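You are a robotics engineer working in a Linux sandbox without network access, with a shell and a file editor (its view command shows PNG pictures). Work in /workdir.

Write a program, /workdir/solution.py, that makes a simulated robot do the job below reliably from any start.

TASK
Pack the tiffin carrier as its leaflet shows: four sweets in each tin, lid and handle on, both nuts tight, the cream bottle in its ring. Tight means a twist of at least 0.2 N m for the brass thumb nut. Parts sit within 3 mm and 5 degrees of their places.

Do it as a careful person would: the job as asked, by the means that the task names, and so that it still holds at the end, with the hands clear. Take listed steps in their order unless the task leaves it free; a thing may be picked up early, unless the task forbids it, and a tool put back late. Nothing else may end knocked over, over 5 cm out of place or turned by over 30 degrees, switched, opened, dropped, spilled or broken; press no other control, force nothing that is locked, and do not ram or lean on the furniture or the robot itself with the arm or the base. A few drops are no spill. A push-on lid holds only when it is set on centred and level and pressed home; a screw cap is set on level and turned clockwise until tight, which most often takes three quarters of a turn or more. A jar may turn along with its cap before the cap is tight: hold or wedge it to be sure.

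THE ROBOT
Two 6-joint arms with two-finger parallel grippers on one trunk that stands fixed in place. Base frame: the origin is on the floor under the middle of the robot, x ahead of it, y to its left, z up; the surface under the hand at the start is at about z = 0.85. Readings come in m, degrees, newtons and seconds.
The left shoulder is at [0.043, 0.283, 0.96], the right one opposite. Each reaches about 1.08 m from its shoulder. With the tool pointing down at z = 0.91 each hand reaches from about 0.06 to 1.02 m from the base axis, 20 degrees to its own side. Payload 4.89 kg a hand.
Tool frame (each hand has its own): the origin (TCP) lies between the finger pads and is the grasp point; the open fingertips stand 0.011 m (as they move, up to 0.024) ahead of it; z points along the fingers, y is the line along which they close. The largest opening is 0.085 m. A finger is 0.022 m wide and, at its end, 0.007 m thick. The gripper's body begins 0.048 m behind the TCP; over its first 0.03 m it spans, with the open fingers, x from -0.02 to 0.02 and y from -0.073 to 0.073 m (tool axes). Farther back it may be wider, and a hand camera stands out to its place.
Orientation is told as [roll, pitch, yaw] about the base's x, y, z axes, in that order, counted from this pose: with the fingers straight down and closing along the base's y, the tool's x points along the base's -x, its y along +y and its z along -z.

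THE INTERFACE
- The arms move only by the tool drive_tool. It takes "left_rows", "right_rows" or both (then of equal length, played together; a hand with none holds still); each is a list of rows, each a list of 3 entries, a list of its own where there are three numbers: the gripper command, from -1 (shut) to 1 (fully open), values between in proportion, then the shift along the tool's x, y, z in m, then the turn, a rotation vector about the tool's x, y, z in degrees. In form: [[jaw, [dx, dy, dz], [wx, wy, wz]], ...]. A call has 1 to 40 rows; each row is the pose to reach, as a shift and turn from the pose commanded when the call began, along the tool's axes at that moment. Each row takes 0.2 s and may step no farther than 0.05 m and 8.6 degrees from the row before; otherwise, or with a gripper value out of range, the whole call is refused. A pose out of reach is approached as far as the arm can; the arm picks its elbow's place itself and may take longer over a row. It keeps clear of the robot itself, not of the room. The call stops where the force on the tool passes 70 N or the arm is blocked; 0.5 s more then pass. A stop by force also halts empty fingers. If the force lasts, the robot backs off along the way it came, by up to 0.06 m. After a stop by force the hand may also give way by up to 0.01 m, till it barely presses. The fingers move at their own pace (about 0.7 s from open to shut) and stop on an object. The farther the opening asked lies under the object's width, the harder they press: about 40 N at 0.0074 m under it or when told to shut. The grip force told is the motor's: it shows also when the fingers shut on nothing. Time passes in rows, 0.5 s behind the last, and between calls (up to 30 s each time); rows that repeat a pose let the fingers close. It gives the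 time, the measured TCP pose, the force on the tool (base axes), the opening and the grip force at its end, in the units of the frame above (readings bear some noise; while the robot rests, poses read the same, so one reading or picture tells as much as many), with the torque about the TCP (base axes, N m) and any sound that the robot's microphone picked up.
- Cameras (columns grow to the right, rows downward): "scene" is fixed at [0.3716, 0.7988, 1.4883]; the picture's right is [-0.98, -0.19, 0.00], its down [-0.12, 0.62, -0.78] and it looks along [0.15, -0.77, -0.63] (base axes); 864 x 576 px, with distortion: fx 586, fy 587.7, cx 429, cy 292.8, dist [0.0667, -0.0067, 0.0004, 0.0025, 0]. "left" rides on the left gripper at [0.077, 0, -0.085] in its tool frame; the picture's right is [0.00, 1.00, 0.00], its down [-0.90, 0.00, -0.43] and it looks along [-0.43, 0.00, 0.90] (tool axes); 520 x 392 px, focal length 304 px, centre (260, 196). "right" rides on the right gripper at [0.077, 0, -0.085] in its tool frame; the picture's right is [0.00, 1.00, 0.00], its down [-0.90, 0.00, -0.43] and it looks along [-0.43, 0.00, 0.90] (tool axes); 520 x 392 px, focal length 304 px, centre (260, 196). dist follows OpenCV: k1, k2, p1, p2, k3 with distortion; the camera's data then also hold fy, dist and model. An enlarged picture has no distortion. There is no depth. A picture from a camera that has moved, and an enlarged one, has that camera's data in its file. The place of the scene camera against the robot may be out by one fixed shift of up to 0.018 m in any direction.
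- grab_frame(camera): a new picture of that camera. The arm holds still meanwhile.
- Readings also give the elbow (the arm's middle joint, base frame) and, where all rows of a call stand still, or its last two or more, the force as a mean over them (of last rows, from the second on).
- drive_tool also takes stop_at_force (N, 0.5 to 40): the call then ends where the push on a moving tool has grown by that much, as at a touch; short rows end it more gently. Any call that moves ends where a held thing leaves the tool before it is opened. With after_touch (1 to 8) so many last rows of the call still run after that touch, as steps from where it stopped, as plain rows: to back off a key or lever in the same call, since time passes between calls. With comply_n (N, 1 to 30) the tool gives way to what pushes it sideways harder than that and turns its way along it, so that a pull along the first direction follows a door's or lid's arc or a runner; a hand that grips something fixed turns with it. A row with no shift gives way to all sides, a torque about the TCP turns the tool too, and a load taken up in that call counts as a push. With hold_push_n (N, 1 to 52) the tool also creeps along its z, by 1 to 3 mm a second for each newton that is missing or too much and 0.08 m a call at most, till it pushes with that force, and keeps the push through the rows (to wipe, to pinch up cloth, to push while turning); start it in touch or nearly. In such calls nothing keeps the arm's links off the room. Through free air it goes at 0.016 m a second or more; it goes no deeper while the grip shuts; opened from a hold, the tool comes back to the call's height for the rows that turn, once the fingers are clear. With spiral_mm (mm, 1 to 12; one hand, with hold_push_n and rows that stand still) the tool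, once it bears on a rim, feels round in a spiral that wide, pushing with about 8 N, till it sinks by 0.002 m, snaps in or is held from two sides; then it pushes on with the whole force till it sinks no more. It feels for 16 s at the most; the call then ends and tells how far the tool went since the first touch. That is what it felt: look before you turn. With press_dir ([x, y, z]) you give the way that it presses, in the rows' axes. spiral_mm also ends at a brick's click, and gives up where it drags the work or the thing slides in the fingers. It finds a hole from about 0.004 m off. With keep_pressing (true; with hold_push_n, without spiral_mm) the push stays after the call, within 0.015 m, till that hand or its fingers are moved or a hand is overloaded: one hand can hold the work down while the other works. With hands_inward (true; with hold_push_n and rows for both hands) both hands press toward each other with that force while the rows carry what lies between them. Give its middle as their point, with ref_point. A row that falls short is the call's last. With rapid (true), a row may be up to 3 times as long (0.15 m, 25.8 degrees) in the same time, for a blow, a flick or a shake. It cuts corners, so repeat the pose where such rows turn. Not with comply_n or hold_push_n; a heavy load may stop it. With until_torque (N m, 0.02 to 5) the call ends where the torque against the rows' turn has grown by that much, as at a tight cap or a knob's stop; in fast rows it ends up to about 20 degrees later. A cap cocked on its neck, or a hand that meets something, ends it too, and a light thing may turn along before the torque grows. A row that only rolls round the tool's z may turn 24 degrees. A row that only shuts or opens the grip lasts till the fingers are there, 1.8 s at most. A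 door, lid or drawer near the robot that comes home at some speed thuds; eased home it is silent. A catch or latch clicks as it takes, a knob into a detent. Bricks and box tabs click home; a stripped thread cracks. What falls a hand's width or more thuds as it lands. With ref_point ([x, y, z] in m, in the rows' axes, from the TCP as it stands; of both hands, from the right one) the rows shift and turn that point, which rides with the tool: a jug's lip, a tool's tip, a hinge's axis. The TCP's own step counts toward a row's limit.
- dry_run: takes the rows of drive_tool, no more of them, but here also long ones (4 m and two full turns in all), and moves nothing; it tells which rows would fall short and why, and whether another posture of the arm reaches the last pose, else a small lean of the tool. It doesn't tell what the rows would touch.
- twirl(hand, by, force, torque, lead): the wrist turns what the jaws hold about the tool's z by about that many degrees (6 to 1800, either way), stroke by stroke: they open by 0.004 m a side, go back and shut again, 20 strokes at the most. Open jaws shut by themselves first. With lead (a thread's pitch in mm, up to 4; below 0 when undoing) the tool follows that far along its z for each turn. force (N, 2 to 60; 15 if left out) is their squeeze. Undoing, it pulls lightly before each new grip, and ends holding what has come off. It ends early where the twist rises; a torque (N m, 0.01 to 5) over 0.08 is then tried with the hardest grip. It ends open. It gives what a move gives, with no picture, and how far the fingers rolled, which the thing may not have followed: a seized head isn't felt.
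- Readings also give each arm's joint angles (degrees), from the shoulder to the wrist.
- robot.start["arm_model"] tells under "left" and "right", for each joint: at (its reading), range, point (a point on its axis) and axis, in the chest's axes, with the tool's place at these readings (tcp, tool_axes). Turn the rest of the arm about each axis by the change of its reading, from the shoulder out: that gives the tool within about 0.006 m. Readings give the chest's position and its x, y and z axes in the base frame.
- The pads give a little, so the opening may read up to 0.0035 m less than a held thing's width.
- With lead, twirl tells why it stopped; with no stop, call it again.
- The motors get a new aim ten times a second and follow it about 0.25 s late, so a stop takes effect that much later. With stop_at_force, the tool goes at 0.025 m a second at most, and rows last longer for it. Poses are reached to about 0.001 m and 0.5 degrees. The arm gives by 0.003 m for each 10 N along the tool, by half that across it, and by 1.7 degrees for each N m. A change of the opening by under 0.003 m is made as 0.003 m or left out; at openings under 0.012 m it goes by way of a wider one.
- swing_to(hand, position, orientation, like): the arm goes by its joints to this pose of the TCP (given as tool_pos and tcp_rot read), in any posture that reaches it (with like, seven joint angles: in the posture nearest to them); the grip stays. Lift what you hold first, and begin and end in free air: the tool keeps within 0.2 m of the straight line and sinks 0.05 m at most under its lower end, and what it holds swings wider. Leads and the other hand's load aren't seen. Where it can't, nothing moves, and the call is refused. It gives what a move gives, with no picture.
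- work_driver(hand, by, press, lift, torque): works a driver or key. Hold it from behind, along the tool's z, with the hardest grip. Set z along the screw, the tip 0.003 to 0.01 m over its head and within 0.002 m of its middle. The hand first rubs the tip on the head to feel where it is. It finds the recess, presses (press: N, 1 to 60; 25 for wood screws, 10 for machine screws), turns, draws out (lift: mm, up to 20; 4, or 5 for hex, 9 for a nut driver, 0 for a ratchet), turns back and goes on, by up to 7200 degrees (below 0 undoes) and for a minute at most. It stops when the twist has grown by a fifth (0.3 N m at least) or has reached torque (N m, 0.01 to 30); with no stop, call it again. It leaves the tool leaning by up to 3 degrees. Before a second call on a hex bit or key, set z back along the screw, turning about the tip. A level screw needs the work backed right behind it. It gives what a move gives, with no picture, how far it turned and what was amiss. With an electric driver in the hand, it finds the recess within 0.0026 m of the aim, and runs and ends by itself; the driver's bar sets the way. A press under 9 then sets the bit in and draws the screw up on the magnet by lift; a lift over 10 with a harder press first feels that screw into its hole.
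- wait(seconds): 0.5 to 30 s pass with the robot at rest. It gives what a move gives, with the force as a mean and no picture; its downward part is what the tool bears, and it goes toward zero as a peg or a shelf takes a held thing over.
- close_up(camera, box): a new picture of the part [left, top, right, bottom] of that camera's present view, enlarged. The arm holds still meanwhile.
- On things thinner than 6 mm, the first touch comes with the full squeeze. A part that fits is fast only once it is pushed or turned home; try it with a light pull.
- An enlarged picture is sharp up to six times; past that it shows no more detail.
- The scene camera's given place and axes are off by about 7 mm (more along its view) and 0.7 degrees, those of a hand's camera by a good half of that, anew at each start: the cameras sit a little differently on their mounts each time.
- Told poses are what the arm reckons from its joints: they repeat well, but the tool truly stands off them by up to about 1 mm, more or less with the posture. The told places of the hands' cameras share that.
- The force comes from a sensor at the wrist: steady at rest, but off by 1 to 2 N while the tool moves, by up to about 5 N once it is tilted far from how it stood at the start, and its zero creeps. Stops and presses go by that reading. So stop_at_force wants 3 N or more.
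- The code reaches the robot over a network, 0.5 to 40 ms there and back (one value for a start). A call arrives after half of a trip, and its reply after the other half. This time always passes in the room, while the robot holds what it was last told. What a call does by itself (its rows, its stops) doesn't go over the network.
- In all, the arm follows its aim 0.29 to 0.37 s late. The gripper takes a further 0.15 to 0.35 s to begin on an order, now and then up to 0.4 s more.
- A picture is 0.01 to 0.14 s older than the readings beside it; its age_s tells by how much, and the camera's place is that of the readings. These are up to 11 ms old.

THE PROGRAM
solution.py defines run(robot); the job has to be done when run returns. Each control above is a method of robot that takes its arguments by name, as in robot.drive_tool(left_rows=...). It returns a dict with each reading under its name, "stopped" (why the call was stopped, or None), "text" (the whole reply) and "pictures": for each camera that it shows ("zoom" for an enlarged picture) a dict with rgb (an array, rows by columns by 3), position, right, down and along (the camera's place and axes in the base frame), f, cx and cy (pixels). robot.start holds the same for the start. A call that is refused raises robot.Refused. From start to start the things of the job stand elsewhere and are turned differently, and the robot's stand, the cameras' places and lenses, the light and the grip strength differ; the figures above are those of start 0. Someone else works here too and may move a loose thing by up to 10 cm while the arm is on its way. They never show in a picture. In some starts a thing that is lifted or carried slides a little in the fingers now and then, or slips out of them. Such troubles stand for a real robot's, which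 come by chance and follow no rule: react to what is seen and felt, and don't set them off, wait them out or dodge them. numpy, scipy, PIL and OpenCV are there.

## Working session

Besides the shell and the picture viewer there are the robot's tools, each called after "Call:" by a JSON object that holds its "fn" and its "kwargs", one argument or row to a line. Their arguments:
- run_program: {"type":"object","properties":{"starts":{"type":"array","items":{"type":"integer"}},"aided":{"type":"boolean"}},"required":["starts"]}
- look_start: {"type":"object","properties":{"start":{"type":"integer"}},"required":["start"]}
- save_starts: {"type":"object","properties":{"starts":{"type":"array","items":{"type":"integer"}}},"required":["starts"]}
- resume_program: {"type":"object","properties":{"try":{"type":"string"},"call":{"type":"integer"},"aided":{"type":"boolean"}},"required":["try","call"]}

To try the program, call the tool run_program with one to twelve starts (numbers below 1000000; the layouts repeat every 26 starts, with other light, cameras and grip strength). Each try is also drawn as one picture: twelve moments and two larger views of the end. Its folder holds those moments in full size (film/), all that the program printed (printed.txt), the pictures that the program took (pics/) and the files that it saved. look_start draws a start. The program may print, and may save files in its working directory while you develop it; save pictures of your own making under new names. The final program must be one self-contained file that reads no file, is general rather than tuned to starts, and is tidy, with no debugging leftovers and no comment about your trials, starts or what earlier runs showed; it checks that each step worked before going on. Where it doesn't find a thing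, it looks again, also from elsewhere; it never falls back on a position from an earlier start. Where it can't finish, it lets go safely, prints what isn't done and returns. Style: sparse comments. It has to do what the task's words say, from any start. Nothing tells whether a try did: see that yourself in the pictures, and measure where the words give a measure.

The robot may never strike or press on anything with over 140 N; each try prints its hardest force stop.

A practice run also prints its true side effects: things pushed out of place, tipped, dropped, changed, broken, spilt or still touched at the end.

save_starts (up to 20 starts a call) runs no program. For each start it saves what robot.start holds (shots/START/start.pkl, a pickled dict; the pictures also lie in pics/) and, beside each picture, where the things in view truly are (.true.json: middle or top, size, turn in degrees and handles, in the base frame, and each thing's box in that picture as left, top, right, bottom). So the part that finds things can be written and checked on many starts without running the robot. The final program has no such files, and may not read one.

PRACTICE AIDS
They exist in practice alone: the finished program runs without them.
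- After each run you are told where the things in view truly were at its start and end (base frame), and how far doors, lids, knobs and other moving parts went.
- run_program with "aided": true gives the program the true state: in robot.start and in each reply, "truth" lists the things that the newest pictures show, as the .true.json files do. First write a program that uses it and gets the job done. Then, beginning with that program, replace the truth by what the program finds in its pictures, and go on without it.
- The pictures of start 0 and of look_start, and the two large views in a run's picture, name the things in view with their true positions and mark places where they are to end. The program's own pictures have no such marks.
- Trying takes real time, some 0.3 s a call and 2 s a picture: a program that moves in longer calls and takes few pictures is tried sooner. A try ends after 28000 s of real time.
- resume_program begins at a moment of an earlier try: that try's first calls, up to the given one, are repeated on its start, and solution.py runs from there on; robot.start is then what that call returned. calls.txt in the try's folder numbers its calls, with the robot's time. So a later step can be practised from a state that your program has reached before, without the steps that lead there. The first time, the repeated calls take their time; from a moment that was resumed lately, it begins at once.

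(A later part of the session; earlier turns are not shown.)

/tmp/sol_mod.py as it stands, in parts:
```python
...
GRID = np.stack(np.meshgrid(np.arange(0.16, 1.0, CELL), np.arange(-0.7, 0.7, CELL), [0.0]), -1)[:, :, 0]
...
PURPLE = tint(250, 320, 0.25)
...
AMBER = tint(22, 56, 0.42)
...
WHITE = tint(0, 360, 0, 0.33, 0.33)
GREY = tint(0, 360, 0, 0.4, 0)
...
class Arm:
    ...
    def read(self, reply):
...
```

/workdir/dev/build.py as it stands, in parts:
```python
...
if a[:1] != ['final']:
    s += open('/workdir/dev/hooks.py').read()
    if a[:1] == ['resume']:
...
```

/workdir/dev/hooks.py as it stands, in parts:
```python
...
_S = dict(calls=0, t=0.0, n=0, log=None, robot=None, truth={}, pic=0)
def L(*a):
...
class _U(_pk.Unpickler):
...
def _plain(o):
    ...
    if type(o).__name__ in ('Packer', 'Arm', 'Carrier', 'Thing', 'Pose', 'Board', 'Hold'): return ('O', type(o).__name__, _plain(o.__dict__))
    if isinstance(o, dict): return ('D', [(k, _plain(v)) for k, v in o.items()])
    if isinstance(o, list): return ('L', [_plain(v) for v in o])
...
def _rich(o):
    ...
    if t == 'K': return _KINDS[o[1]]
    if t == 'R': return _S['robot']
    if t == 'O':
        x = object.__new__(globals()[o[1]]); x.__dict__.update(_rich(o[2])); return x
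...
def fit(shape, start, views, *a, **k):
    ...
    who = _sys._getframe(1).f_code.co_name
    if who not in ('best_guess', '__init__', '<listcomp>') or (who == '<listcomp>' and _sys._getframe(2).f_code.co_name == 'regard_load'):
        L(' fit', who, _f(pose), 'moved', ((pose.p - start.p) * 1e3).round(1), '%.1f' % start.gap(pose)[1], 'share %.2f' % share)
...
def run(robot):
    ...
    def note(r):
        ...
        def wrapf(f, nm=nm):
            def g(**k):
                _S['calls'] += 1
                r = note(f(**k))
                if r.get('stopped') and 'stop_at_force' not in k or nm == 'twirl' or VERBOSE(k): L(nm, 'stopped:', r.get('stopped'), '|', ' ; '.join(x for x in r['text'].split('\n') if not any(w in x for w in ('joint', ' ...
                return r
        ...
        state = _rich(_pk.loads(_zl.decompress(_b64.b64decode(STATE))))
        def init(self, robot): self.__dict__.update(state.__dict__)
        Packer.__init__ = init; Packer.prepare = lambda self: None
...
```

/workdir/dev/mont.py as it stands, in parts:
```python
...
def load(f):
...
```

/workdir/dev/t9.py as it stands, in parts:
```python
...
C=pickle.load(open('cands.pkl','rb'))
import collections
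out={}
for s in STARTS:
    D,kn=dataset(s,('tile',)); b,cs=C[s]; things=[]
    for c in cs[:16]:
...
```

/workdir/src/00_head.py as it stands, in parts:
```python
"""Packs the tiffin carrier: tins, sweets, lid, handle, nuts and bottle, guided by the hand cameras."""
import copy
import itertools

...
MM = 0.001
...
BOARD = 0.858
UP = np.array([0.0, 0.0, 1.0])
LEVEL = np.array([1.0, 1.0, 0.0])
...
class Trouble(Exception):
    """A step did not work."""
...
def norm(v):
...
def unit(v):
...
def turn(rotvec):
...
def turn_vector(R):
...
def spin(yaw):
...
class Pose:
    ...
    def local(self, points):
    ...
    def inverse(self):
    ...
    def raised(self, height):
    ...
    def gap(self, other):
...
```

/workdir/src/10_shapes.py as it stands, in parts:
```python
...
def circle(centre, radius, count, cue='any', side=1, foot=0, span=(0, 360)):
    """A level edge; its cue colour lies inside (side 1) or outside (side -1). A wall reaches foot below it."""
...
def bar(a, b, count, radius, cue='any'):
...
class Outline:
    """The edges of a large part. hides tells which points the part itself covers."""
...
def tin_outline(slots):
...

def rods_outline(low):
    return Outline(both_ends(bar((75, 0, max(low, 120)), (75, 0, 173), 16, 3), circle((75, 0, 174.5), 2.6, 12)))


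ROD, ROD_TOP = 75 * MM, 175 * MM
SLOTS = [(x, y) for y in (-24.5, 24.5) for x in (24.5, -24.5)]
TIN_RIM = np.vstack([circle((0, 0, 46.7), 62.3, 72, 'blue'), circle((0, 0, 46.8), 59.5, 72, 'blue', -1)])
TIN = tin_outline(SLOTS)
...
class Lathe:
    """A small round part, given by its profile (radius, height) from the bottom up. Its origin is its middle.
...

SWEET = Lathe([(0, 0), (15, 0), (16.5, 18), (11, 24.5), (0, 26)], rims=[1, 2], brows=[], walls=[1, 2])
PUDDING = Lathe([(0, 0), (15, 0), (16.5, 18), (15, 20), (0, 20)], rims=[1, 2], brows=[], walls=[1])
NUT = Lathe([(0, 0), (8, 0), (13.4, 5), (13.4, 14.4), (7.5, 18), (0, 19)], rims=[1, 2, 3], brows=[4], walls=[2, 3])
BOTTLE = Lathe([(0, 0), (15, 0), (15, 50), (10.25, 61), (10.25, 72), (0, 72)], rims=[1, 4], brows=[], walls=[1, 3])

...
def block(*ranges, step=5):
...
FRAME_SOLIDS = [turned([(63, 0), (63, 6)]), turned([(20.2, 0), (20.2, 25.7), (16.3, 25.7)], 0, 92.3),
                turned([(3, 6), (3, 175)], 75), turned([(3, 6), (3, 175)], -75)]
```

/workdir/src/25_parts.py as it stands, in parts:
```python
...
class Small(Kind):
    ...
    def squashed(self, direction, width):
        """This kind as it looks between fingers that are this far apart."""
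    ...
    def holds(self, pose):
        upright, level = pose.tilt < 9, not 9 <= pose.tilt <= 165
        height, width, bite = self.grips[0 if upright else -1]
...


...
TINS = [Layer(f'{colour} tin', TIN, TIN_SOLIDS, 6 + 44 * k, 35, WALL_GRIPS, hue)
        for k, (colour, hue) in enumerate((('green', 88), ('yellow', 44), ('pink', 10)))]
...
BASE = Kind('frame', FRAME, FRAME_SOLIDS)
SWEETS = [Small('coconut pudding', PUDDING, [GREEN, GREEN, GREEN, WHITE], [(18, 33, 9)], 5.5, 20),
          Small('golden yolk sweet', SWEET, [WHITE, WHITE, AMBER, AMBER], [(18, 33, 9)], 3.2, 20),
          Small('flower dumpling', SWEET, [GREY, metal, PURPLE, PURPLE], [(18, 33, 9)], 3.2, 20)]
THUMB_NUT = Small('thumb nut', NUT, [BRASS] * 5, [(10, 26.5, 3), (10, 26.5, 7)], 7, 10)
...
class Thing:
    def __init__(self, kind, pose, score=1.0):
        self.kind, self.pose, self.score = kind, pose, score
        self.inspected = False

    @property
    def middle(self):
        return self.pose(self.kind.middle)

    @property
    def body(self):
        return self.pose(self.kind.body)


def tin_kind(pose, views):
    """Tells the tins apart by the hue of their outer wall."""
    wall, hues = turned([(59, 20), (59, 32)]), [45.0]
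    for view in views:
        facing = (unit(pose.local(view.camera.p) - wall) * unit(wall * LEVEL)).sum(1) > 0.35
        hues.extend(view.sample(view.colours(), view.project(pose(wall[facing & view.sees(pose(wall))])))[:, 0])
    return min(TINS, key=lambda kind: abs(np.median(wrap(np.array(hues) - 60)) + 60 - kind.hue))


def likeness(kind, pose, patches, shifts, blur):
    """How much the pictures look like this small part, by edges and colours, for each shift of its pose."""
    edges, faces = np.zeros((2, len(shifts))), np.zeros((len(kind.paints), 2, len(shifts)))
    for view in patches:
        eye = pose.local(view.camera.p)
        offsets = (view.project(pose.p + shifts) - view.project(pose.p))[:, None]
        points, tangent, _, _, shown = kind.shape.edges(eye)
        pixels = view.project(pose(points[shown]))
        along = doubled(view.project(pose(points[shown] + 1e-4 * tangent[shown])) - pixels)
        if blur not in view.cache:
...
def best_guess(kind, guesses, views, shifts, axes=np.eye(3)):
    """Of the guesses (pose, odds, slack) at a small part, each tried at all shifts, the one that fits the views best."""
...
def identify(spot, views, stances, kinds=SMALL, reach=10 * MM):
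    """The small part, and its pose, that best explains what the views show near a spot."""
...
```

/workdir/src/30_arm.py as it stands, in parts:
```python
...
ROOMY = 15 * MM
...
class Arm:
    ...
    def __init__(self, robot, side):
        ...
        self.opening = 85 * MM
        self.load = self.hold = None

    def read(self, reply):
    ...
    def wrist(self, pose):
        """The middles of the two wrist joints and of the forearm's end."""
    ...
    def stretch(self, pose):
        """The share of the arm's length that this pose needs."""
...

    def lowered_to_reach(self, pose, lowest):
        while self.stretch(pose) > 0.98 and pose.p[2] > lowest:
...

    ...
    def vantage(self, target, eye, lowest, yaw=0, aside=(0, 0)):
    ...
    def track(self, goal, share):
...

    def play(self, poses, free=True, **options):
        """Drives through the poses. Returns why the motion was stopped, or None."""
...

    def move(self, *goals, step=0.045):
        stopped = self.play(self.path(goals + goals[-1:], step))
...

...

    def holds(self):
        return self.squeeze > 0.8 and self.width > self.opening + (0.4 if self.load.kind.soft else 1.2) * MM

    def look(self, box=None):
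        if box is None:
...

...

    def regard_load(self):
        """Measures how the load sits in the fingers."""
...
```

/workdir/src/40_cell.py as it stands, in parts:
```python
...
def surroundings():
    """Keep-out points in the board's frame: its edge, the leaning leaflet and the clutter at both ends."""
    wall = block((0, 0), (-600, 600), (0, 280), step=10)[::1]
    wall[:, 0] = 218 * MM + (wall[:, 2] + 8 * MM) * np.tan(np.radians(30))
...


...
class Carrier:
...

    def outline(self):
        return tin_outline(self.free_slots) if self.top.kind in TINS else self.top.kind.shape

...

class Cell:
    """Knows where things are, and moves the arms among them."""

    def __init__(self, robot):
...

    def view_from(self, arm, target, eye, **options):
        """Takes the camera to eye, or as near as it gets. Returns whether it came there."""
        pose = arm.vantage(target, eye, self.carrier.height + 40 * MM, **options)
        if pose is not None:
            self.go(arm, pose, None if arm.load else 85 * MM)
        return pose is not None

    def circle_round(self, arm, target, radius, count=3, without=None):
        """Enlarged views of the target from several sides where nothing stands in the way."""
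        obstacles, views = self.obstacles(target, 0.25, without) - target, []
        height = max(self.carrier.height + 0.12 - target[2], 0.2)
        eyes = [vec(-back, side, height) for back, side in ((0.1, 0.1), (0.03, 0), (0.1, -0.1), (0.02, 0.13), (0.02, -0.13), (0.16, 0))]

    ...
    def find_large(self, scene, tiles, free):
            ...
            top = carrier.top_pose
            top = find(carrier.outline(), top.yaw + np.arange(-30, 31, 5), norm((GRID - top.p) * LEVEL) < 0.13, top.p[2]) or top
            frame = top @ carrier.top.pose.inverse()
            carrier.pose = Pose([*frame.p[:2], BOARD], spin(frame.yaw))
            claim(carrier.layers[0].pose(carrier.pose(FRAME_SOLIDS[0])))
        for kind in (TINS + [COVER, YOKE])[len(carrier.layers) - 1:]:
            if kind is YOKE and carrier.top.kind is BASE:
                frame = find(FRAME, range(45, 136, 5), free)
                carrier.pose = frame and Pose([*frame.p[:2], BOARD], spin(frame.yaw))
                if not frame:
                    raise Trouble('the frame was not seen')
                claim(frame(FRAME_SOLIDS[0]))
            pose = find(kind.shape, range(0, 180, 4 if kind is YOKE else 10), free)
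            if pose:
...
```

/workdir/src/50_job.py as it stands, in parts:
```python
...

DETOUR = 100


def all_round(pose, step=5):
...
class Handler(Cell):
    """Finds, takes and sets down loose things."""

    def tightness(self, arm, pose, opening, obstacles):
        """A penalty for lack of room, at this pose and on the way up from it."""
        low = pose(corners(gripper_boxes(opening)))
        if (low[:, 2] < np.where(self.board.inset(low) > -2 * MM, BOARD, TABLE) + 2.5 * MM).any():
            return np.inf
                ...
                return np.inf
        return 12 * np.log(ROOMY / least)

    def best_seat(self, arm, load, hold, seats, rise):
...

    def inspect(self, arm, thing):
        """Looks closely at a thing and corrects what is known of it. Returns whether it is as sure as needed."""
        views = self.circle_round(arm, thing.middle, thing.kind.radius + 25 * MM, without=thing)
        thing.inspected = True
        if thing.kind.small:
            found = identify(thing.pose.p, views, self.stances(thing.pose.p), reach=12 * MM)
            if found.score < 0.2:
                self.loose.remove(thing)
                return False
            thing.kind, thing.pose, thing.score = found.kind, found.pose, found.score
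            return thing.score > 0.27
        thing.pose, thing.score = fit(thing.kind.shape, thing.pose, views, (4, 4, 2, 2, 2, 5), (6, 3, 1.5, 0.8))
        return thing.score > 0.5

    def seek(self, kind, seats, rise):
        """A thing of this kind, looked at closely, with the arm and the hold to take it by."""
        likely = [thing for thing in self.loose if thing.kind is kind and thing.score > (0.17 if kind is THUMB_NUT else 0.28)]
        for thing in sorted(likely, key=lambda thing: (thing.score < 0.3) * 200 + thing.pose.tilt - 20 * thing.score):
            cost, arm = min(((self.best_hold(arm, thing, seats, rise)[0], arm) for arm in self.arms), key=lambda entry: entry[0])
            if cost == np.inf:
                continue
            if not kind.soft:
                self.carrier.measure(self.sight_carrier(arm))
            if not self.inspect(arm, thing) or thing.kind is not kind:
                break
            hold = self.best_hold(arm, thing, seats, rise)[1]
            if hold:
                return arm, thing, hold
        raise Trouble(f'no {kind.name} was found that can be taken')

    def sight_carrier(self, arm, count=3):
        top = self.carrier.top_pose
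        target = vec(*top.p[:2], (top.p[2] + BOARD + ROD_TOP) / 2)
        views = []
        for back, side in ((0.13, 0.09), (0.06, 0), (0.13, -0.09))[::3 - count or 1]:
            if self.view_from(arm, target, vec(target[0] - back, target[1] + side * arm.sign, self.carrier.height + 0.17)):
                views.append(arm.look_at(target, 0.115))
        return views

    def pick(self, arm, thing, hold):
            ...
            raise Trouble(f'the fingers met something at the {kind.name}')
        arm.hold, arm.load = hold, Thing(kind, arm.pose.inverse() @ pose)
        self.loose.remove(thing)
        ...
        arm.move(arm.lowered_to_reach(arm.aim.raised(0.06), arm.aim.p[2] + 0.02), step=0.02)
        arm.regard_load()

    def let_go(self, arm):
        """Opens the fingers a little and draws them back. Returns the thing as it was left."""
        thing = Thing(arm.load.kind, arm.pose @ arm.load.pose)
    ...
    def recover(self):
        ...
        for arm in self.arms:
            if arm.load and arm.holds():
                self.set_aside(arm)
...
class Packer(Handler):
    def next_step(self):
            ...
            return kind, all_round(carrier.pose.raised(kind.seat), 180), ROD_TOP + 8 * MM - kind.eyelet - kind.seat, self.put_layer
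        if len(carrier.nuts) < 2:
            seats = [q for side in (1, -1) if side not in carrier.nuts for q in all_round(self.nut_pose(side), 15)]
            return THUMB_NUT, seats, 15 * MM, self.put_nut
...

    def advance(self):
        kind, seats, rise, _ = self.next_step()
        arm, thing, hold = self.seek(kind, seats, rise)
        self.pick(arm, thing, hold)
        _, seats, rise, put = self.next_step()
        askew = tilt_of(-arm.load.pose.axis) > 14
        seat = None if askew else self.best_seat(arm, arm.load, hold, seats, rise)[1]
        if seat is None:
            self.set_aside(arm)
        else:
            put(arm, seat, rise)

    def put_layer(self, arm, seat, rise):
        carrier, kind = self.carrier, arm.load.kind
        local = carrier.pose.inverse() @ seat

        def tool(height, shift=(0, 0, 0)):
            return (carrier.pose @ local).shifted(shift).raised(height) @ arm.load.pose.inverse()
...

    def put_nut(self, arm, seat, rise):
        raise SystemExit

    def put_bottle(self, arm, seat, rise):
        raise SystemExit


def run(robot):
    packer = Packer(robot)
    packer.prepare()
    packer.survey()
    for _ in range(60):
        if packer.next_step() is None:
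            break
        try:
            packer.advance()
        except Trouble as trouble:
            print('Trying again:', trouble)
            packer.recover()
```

```bash
cd /workdir; head -c 1500 runs/019_start26/log.txt; echo; tail -8 runs/018_start28/calls.txt | cut -c1-300; python3 - <<'E'
import json,glob
for s in range(26):
    T=json.load(open(glob.glob(f'/workdir/shots/{s}/pics/*scene.true.json')[0]))
    T=T if isinstance(T,list) else T['things']
    f=[t for t in T if 'frame' in t['name']]
    xs=[t['centre'][0] for t in T]
    print(s, f[0]['centre'][:2] if f else None, 'xmin %.3f xmax %.3f'%(min(xs),max(xs)), [ (t['name'][:4],t['tilt']) for t in T if t['tilt']>3])
E
```

```text
[124 0] {'stopped': None, 'text': "right hand would fall short: row 1 (row 1: the arm would meet the robot's body; short by 0.128 m and 0.0 degrees; no clear posture reaches the last pose from here; it does with the tool turned by [21.0, 21.0, 0.0] degrees about the base axes)", 'right hand would fall short': "row 1 (row 1: the arm would meet the robot's body; short by 0.128 m and 0.0 degrees; no clear posture reaches the last pose from here; it does with the tool turned by [21.0, 21.0, 0.0] degrees about the base axes)"}
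[125 0] {'stopped': None, 'text': 'every row is in reach', 'every row is in reach': ''}
[132 73]  identify inspect coconut pudding (558.0 -153.7 868.1 t0.1 y0.0) score 0.50 
[152 114] coconut pudding 10
[158 122]  identify inspect golden yolk sweet (686.2 -214.0 870.7 t0.0 y-0.0) score 0.47 
[178 163] golden yolk sweet 10
[184 172]  identify inspect flower dumpling (577.6 -233.3 870.4 t0.0 y0.0) score 0.60 
[204 213] flower dumpling 10
[206 222] touch right False left [-0.2 -0.1 -0.2] F [-0.1  0.6  0.2] T [-0.08 -0.02  0.01] cpu 0.0
[207 223] grip right asked 31.0 width 31.2 squeeze 0.7 cpu 0.0
[208 225] grip right asked 37.0 width 37.2 squeeze 0.1 cpu 0.0
[209 226] grip right asked 30.0 width 30.8 squeeze 1.0 cpu 0.0
[210 228] grip right asked 37.0 width 37.2 squeeze 0.0 cpu 0.0
[211 230] drive_tool stopped: stopped in row 3 (right hand): the held thing left the tool; the commanded pose is now the measured one | 
[212 232] grip right asked 29.0 width 29.7 s
22 29.8 s close_up
23 32.9 s drive_tool
24 32.9 s close_up
25 34.8 s drive_tool
26 34.8 s close_up
27 37.5 s drive_tool
28 37.5 s close_up
29 39.0 s drive_tool
0 [0.641, -0.02] xmin 0.433 xmax 0.788 [('coco', 25), ('coco', 31), ('gold', 20)]
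1 [0.541, -0.02] xmin 0.368 xmax 0.710 [('gold', 83), ('flow', 23), ('flow', 83)]
2 [0.541, -0.12] xmin 0.328 xmax 0.699 [('coco', 22), ('gold', 83), ('flow', 22)]
3 [0.691, -0.02] xmin 0.481 xmax 0.864 [('coco', 26), ('flow', 83)]
4 [0.591, -0.07] xmin 0.393 xmax 0.762 [('gold', 24), ('flow', 24)]
5 [0.591, -0.07] xmin 0.443 xmax 0.765 [('gold', 20)]
6 [0.639, -0.025] xmin 0.428 xmax 0.819 [('coco', 25), ('flow', 23)]
7 [0.591, -0.02] xmin 0.424 xmax 0.732 [('gold', 23)]
8 [0.541, -0.02] xmin 0.330 xmax 0.720 [('coco', 28), ('coco', 25)]
9 [0.691, -0.12] xmin 0.461 xmax 0.866 [('gold', 83), ('flow', 22)]
10 [0.591, -0.02] xmin 0.392 xmax 0.740 [('gold', 21), ('flow', 83)]
11 [0.691, 0.03] xmin 0.525 xmax 0.832 [('coco', 21), ('flow', 23)]
12 [0.541, -0.02] xmin 0.368 xmax 0.681 [('coco', 21), ('flow', 24)]
13 [0.541, 0.08] xmin 0.328 xmax 0.709 [('coco', 22), ('coco', 22), ('flow', 20)]
14 [0.641, 0.08] xmin 0.432 xmax 0.815 [('coco', 29), ('coco', 22), ('flow', 23)]
15 [0.491, -0.07] xmin 0.279 xmax 0.643 [('coco', 25), ('gold', 25), ('gold', 20), ('flow', 24)]
16 [0.653, 0.023] xmin 0.368 xmax 0.733 [('coco', 83), ('flow', 83), ('flow', 21)]
17 [0.541, -0.12] xmin 0.377 xmax 0.719 []
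18 [0.545, -0.12] xmin 0.407 xmax 0.718 []
19 [0.591, 0.03] xmin 0.367 xmax 0.748 [('coco', 83)]
20 [0.641, -0.07] xmin 0.441 xmax 0.816 [('gree', 5), ('coco', 27), ('flow', 24)]
21 [0.591, -0.02] xmin 0.458 xmax 0.695 [('gree', 4)]
22 [0.591, 0.03] xmin 0.418 xmax 0.740 []
23 [0.691, -0.02] xmin 0.493 xmax 0.831 [('flow', 24)]
24 [0.591, -0.07] xmin 0.458 xmax 0.771 []
25 [0.64, 0.023] xmin 0.506 xmax 0.789 []
```

```bash
cd /workdir; python3 - <<'E'
import re
def sub(f,a,b,c=1):
    s=open(f).read(); assert s.count(a)>=1,(f,a); open(f,'w').write(s.replace(a,b) if c==0 else s.replace(a,b,c))
f='src/10_shapes.py'
sub(f,"SWEET = Lathe([(0, 0), (15, 0), (16.5, 18), (11, 24.5), (0, 26)], rims=[1, 2], brows=[], walls=[1, 2])","SWEET = Lathe([(0, 0), (14.7, 2), (16.5, 19), (11, 24.5), (0, 26)], rims=[1, 2], brows=[], walls=[1, 2])")
sub(f,"PUDDING = Lathe([(0, 0), (15, 0), (16.5, 18), (15, 20), (0, 20)], rims=[1, 2], brows=[], walls=[1])","PUDDING = Lathe([(0, 0), (14.7, 2), (16.7, 19), (15.5, 18), (0, 20)], rims=[1, 3], brows=[], walls=[1])")
sub(f,"NUT = Lathe([(0, 0), (8, 0), (13.4, 5), (13.4, 14.4), (7.5, 18), (0, 19)]","NUT = Lathe([(0, 0), (8, 0), (13.5, 4.8), (13.5, 14.7), (7.5, 18), (0, 19)]")
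sub(f,"(10.25, 61), (10.25, 72), (0, 72)]","(10.25, 61.5), (10.25, 73), (0, 73)]")
E
cd dev; export OMP_NUM_THREADS=1 OPENBLAS_NUM_THREADS=1; time python3 t7.py 26 27 28 29 35 42
```

```text
26 ok 12 min 0.36 med 0.51 other thu0.58/0 thu0.24/0 gol0.12/82 cre0.58/0 gol0.16/87 gol0.14/80 gol0.10/0 gol0.07/0 gol0.08/83 gol0.12/84 13s
27 ok 11 min 0.32 med 0.50 other thu0.56/0 cre0.66/0 thu0.47/47 gol0.17/83 gol0.08/47 gol0.19/92 gol0.10/87 gol0.05/84 gol0.14/87 cre0.16/86 16s
   27 BAD golden yolk sweet tilt 83 -> golden yolk sweet 0.28 tilt 86 err [-3.26  1.27  1.34] nv 2
28 ok 11 min 0.42 med 0.52 other thu0.57/0 thu0.57/0 cre0.64/0 gol0.09/48 coc0.00/0 gol0.17/82 gol0.04/43 gol0.21/88 gol0.18/90 gol0.16/83 13s
   28 BAD golden yolk sweet tilt 83 -> golden yolk sweet 0.33 tilt 85 err [-1.68 -0.28  1.91] nv 5
29 ok 12 min 0.38 med 0.52 other thu0.61/0 thu0.57/0 cre0.63/0 gol0.17/48 gol0.09/50 gol0.17/85 gol0.19/88 gol0.22/0 gol0.15/82 gol0.24/87 13s
35 ok 12 min 0.34 med 0.52 other thu0.41/0 thu0.22/89 cre0.51/0 gol0.18/89 gol0.18/86 gol0.22/83 gol0.18/23 gol0.16/80 gol0.26/89 gol0.09/0 14s
42 ok 12 min 0.24 med 0.52 other thu0.59/0 thu0.63/0 gol0.06/88 gol0.15/87 gol0.09/48 flo0.16/85 cre0.81/0 gol0.25/87 gol0.16/85 gol0.25/19 13s
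real	0m44.506s
user	1m25.941s
sys	0m0.818s
```

```bash
cd /workdir; python3 - <<'E'
def sub(f,a,b):
    s=open(f).read(); assert s.count(a)==1,(f,a,s.count(a)); open(f,'w').write(s.replace(a,b))
def between(f,a,b,new):
    s=open(f).read(); i=s.index(a); j=s.index(b,i) if b else len(s); open(f,'w').write(s[:i]+new+s[j:])
f='src/10_shapes.py'
between(f,"def rods_outline","\n\nROD, ROD_TOP",'''def rods_outline(low, sides):
    return Outline(*(bar((75 * side, 0, low), (75 * side, 0, 173), 16, 3) for side in sides),
                   *(circle((75 * side, 0, 174.5), 2.6, 12) for side in sides))
''')
f='src/25_parts.py'
sub(f,"[(18, 33, 9)], 5.5, 20)","[(18, 33, 9)], 3.6, 20)")
sub(f,"[WHITE, WHITE, AMBER, AMBER], [(18, 33, 9)], 3.2, 20)","[WHITE, WHITE, AMBER, AMBER], [(18, 33, 9)], 2.8, 20)")
sub(f,"[GREY, metal, PURPLE, PURPLE], [(18, 33, 9)], 3.2, 20)","[GREY, metal, PURPLE, PURPLE], [(18, 33, 9)], 2, 20)")
sub(f,"upright, level = pose.tilt < 9, not 9 <= pose.tilt <= 165","upright, level = pose.tilt < 13, not 13 <= pose.tilt <= 165")
sub(f,"        self.inspected = False\n","")
f='src/30_arm.py'
sub(f,"        self.load = self.hold = None\n","        self.load = self.hold = self.gripped = self.bias = None\n")
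sub(f,'''    def lowered_to_reach(self''','''    def manages(self, pose):
        """Has the robot itself check poses that lie near its body or at the end of its reach."""
        if min(pose.p[0], *self.wrist(pose)[:, 0]) > 0.33 and self.stretch(pose) < 0.96:
            return True
        poses = self.path([pose.raised(0.1), pose], 0.1)[::-3][::-1]
        return 'fall short' not in self.robot.dry_run(**self.rows(poses))['text']

    def lowered_to_reach(self''')
between(f,"    def play(self","    def move(self",'''    def rows(self, poses):
        jaw, rows, last = float(np.clip(self.opening / 0.0425 - 1, -1, 1)), [], np.zeros(3)
        for pose in poses:
            short = turn_vector(self.aim.R.T @ pose.R)
            last = min(short, short - 360 * unit(short), key=lambda way: norm(way - last))
            rows.append([jaw, self.aim.local(pose.p).tolist(), last.tolist()])
        return {self.side + '_rows': rows}

    def play(self, poses, free=True, **options):
        """Drives through the poses. Returns why the motion was stopped, or None."""
        while poses:
            batch = list(itertools.takewhile(lambda q: self.aim.gap(q)[1] < 170, poses[:40]))
            reply = self.read(self.robot.drive_tool(**self.rows(batch), **options))
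            if reply['stopped']:
                self.aim = self.pose
                return reply['stopped']
            self.track(batch[-1], 0.3 * free)
            poses = poses[len(batch):]
            if poses and batch[-1].gap(self.aim)[0] > 8 * MM:
                return 'out of reach'
        return None

''')
between(f,"    def holds(self)","    def look(self",'''    def empty(self):
        """Whether the fingers have plainly shut on nothing; a soft load is too yielding to tell."""
        return not self.load.kind.soft and self.width < self.opening + 0.8 * MM

''')
between(f,"    def regard_load(self)",None,'''    def take(self, kind, pose, hold, tighter):
        self.hold, self.load = hold, Thing(kind, self.pose.inverse() @ pose)
        self.grip(max(hold.shut - tighter, 0))
        if kind.small:
            self.load.pose.p[1] = 0
            self.gripped = self.load.pose
            self.bias = self.load_seen()[0].p - self.gripped.p

    def load_seen(self):
        """The load's pose in the tool frame as a new picture shows it, and whether it shows there clearly."""
        kind, tool = self.load.kind, self.pose.R
        pose = self.pose @ (self.gripped if kind.small else self.load.pose)
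        view = self.look_at(pose(kind.middle), kind.radius + 10 * MM, past_load=False)
        if kind.small:
            slides = np.outer(np.arange(-4, 11, 2) * MM, tool[:, 2])
            found = best_guess(kind.squashed(tool[:, 1] @ pose.R, self.width), [(pose, 1, (0.4, 0.6, 3, 0.1, 0.1, 0.1))],
                               [view], slides, tool)
            return self.pose.inverse() @ found.pose, found.score > 0.15
        grip = self.pose(UP * 15 * MM)
        starts = [Pose(grip + R @ (pose.p - grip), R @ pose.R) for R in (turn(tool[:, 1] * pitch) for pitch in (0, -6, 6))]
        fits = [fit(kind.shape, start, [view], (3, 2, 3, 3, 3, 3), (6, 3, 1.5, 0.8), tool) for start in starts]
        pose, share = max(fits, key=lambda entry: entry[1])
        return self.pose.inverse() @ pose, share > 0.4

    def regard_load(self):
        """Measures how the load sits in the fingers now."""
        pose, clear = self.load_seen()
        if self.empty() or not clear:
            raise Trouble(f'the {self.load.kind.name} has slipped')
        self.load.pose = Pose(pose.p - self.bias, self.gripped.R) if self.load.kind.small else pose
''')
f='src/40_cell.py'
sub(f,"wall = block((0, 0), (-600, 600), (0, 280), step=10)[::1]","wall = block((0, 0), (-600, 600), (0, 280), step=10)")
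between(f,"    def outline(self)","\n\nclass Cell",'''    @property
    def bare_rods(self):
        return [side for side in (1, -1) if side not in self.nuts]

    def outline(self):
        return tin_outline(self.free_slots) if self.top.kind in TINS else self.top.kind.shape

    def carries(self, thing):
        return norm(self.pose.local(thing.middle)[:2]) < 70 * MM

    def follow(self, top):
        """Places the frame under its top layer, which was seen at this pose."""
        frame = top @ self.top.pose.inverse()
        self.pose = Pose([*(top.p - frame.R @ (self.top.pose.p * LEVEL))[:2], BOARD], spin(frame.yaw))

    def measure(self, views, slack=(3, 3, 1, 0.3, 0.3, 2), least=0.4):
        """Fits the top layer and then the rods."""
        top, share = fit(self.outline(), self.top_pose, views, slack, (5, 2.5, 1.2))
        if share < least:
            raise Trouble('the carrier is not where it was')
        self.follow(top)
        if self.bare_rods:
            rods = rods_outline(np.clip(self.top.body[:, 2].max() / MM + 2, 120, 166), self.bare_rods)
            self.pose, _ = fit(rods, self.pose, views, (0.8, 0.8, 0.3, 0.01, 0.01, 0.5), (2.5, 1.2))
        if self.top.kind is not BASE:
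            self.top.pose = self.pose.inverse() @ top
''')
between(f,"    def view_from(self","    def circle_round",'''    def view_from(self, arm, target, eye, **options):
        """Takes the camera to eye, or as near as it gets. Returns whether it came there."""
        pose = arm.vantage(target, eye, self.carrier.height + 40 * MM, **options)
        if pose is None or not arm.manages(pose):
            return False
        try:
            self.go(arm, pose, None if arm.load else 85 * MM)
        except Trouble:
            return False
        return True

''')
sub(f,'''            top = find(carrier.outline(), top.yaw + np.arange(-30, 31, 5), norm((GRID - top.p) * LEVEL) < 0.13, top.p[2]) or top
            frame = top @ carrier.top.pose.inverse()
            carrier.pose = Pose([*frame.p[:2], BOARD], spin(frame.yaw))
            claim(carrier.layers[0].pose(carrier.pose(FRAME_SOLIDS[0])))
''','''            near = norm((GRID - top.p) * LEVEL) < 0.13
            carrier.follow(find(carrier.outline(), top.yaw + np.arange(-30, 31, 5), near, top.p[2]) or top)
            claim(carrier.pose(FRAME_SOLIDS[0]))
''')
sub(f,'''                carrier.pose = frame and Pose([*frame.p[:2], BOARD], spin(frame.yaw))
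                if not frame:
                    raise Trouble('the frame was not seen')
''','''                if not frame:
                    raise Trouble('the frame was not seen')
                carrier.follow(frame)
''')

f='src/50_job.py'
sub(f,"DETOUR = 100\n","DETOUR = 100\nLIKELY = 0.3\n")
sub(f,'''    """Finds, takes and sets down loose things."""
''','''    """Finds, takes and sets down loose things."""

    def __init__(self, robot):
        super().__init__(robot)
        self.misses = collections.Counter()
''')
sub('src/00_head.py',"import copy\n","import collections\nimport contextlib\nimport copy\n")
sub(f,"        return 12 * np.log(ROOMY / least)\n","        return 12 * np.log(ROOMY / least) if arm.manages(pose) else np.inf\n")
between(f,"    def inspect(self","    def sight_carrier",'''    def inspect(self, arm, thing):
        """Looks closely at a thing and corrects what is known of it. Returns whether it is there."""
        views = self.circle_round(arm, thing.middle, thing.kind.radius + 25 * MM, without=thing)
        if thing.kind.small:
            found = identify(thing.pose.p, views, self.stances(thing.pose.p), reach=12 * MM)
            thing.kind, thing.pose, thing.score = found.kind, found.pose, found.score
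            return thing.score > 0.27
        thing.pose, thing.score = fit(thing.kind.shape, thing.pose, views, (4, 4, 2, 2, 2, 5), (6, 3, 1.5, 0.8))
        return thing.score > 0.5

    def candidates(self, kind):
        """The things that are or may be of this kind, the most promising first."""
        things = [thing for thing in self.loose if thing.kind is kind or kind.small and thing.kind.small and thing.score < LIKELY]
        return sorted(things, key=lambda thing: thing.pose.tilt - 20 * thing.score if thing.score > LIKELY
                      else 300 - 100 * thing.score - 10 * (thing.kind is kind))[:8]

    def seek(self, kind, things, seats, rise):
        """One of the things that proves to be of this kind, with the arm and the hold to take it by."""
        for thing in things:
            plans = [(self.best_hold(arm, thing, seats, rise)[0], arm) for arm in self.arms]
            cost, arm = min(plans, key=lambda plan: plan[0])
            if cost == np.inf:
                arm = self.arms[int(thing.middle[1] < 0)]
            expected = thing.score > LIKELY
            if expected and not kind.soft:
                self.carrier.measure(self.sight_carrier(arm))
            if not self.inspect(arm, thing):
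                self.loose.remove(thing)
                if expected:
                    raise Trouble(f'the {kind.name} is no longer there')
            elif thing.kind is kind:
                plans = [(*self.best_hold(each, thing, seats, rise), each) for each in self.arms]
                _, hold, taker = min(plans, key=lambda plan: plan[0] - 25 * (plan[2] is arm))
                if hold:
                    return taker, thing, hold
        raise Trouble(f'no {kind.name} was found that can be taken')

''')
between(f,"        arm.hold, arm.load = hold, Thing","    def let_go",'''        self.loose.remove(thing)
        arm.take(kind, pose, hold, 0.4 * MM * min(self.misses[kind], 2))
        arm.move(arm.lowered_to_reach(arm.aim.raised(0.06), arm.aim.p[2] + 0.02), step=0.02)
        try:
            arm.regard_load()
        except Trouble:
            self.misses[kind] += 1
            raise

''')
sub(f,'''        arm.regard_load()
        tool = seat @ arm.load.pose.inverse()
        tool = Pose(seat.p - arm.aim.R @ arm.load.pose.p, arm.aim.R) if kind.small else tool
''','''        with contextlib.suppress(Trouble):
            arm.regard_load()
        tool = seat @ arm.load.pose.inverse()
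''')
sub(f,"            if arm.load and arm.holds():","            if arm.load and not arm.empty():")
sub(f,'''            seats = [q for side in (1, -1) if side not in carrier.nuts for q in all_round(self.nut_pose(side), 15)]''','''            seats = [q for side in carrier.bare_rods for q in all_round(self.nut_pose(side), 15)]''')
sub(f,"        if len(carrier.nuts) < 2:","        if carrier.bare_rods:")
between(f,"    def advance(self)","    def put_layer",'''    def advance(self):
        """Packs the next part, or brings it or whatever lies in its way to a better place."""
        kind, seats, rise, _ = self.next_step()
        strays = [thing for thing in self.loose if thing.score > LIKELY and self.carrier.carries(thing)]
        if strays:
            kind = strays[0].kind
        arm, thing, hold = self.seek(kind, strays[:1] or self.candidates(kind), seats, rise)
        self.pick(arm, thing, hold)
        _, seats, rise, put = self.next_step()
        awry = strays or kind.small and thing.pose.tilt > 4
        seat = None if awry else self.best_seat(arm, arm.load, hold, seats, rise)[1]
        if seat is None:
            self.set_aside(arm)
        else:
            put(arm, seat, rise)

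''')
between(f,"    def put_nut",None,'''    def put_nut(self, arm, seat, rise):
        raise SystemExit

    def put_bottle(self, arm, seat, rise):
        raise SystemExit


def run(robot):
    packer = Packer(robot)
    packer.prepare()
    packer.survey()
    for _ in range(60):
        if packer.next_step() is None:
            break
        try:
            packer.advance()
        except Trouble as trouble:
            print('Trying again:', trouble)
            packer.recover()
''')
h='dev/hooks.py'
sub(h,"_sys._getframe(2).f_code.co_name == 'regard_load'","_sys._getframe(2).f_code.co_name == 'load_seen'")
sub(h,"    if isinstance(o, dict): return ('D', [(k, _plain(v)) for k, v in o.items()])","    if isinstance(o, collections.Counter): return ('C',)\n    if isinstance(o, dict): return ('D', [(k, _plain(v)) for k, v in o.items()])")
sub(h,"    if t == 'R': return _S['robot']","    if t == 'R': return _S['robot']\n    if t == 'C': return collections.Counter()")
sub(h,"        def init(self, robot): self.__dict__.update(state.__dict__)","        def init(self, robot): self.misses = collections.Counter(); self.__dict__.update(state.__dict__)")
sub(h,"                _S['calls'] += 1\n                r = note(f(**k))","                _S['calls'] += 1\n                r = note(f(**k))\n                if nm == 'dry_run' and 'fall short' in r['text']: L('dry', r['text'][:130])")
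E
python3 dev/build.py resume 018_start26 156 "STOP_AT=lambda p: len(p.carrier.layers)>2; MAX_STEPS=8"
```

```text
1690 lines
```

Call:
{"fn": "resume_program", "kwargs": {
  "try": "018_start26",
  "call": 156,
  "aided": true
}}

```text
start 26: the program ran to its end; ended at 404 s after 601 calls; force stops 0; side effects: none; picture: runs/021_start26/film.png
truly, at the start (base frame, m): tiffin frame middle [0.641, -0.02, 0.945], turned -90.0 degrees; green tiffin tin middle [0.745, 0.326, 0.882], turned -3.0 degrees; coconut pudding middle [0.753, -0.393, 0.868], turned 162.0 degrees; coconut pudding middle [0.627, -0.43, 0.864], turned 136.0 degrees; coconut pudding middle [0.558, -0.153, 0.868], turned 10.0 degrees; coconut pudding middle [0.433, -0.014, 0.865], turned -98.0 degrees; yellow tiffin tin middle [0.67, 0.155, 0.882], turned 0.0 degrees; golden yolk sweet middle [0.681, -0.363, 0.871], turned 90.0 degrees; golden yolk sweet middle [0.656, -0.291, 0.871], turned -108.0 degrees; golden yolk sweet middle [0.784, -0.245, 0.867], turned -84.0 degrees; golden yolk sweet middle [0.686, -0.214, 0.871], turned 31.0 degrees; pink tiffin tin middle [0.495, -0.359, 0.882], turned 90.0 degrees; flower dumpling middle [0.578, -0.233, 0.871], turned -159.0 degrees; flower dumpling middle [0.728, -0.278, 0.871], turned 89.0 degrees; flower dumpling middle [0.788, -0.104, 0.863], turned -104.0 degrees; flower dumpling middle [0.745, -0.165, 0.871], turned 141.0 degrees
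truly, at the end (base frame, m): tiffin frame middle [0.641, -0.02, 0.945], turned -90.0 degrees; green tiffin tin middle [0.664, -0.02, 0.888], turned -90.0 degrees; yellow tiffin tin middle [0.665, -0.02, 0.932], turned 90.0 degrees; golden yolk sweet middle [0.681, -0.363, 0.871], turned 90.0 degrees; golden yolk sweet middle [0.656, -0.291, 0.871], turned -108.0 degrees; golden yolk sweet middle [0.784, -0.245, 0.867], turned -84.0 degrees; golden yolk sweet middle [0.686, -0.214, 0.871], turned 31.0 degrees; pink tiffin tin middle [0.495, -0.359, 0.882], turned 90.0 degrees; flower dumpling middle [0.578, -0.233, 0.871], turned -159.0 degrees; flower dumpling middle [0.728, -0.278, 0.871], turned 89.0 degrees; flower dumpling middle [0.788, -0.104, 0.863], turned -104.0 degrees; flower dumpling middle [0.745, -0.165, 0.871], turned 141.0 degrees; blue tiffin lid middle [0.466, 0.354, 0.869], turned -80.0 degrees; tiffin handle middle [0.485, -0.13, 0.887], turned -90.0 degrees; little cream bottle middle [0.615, 0.262, 0.895], turned -144.0 degrees; brass thumb nut middle [0.533, 0.18, 0.868], turned 63.0 degrees
```

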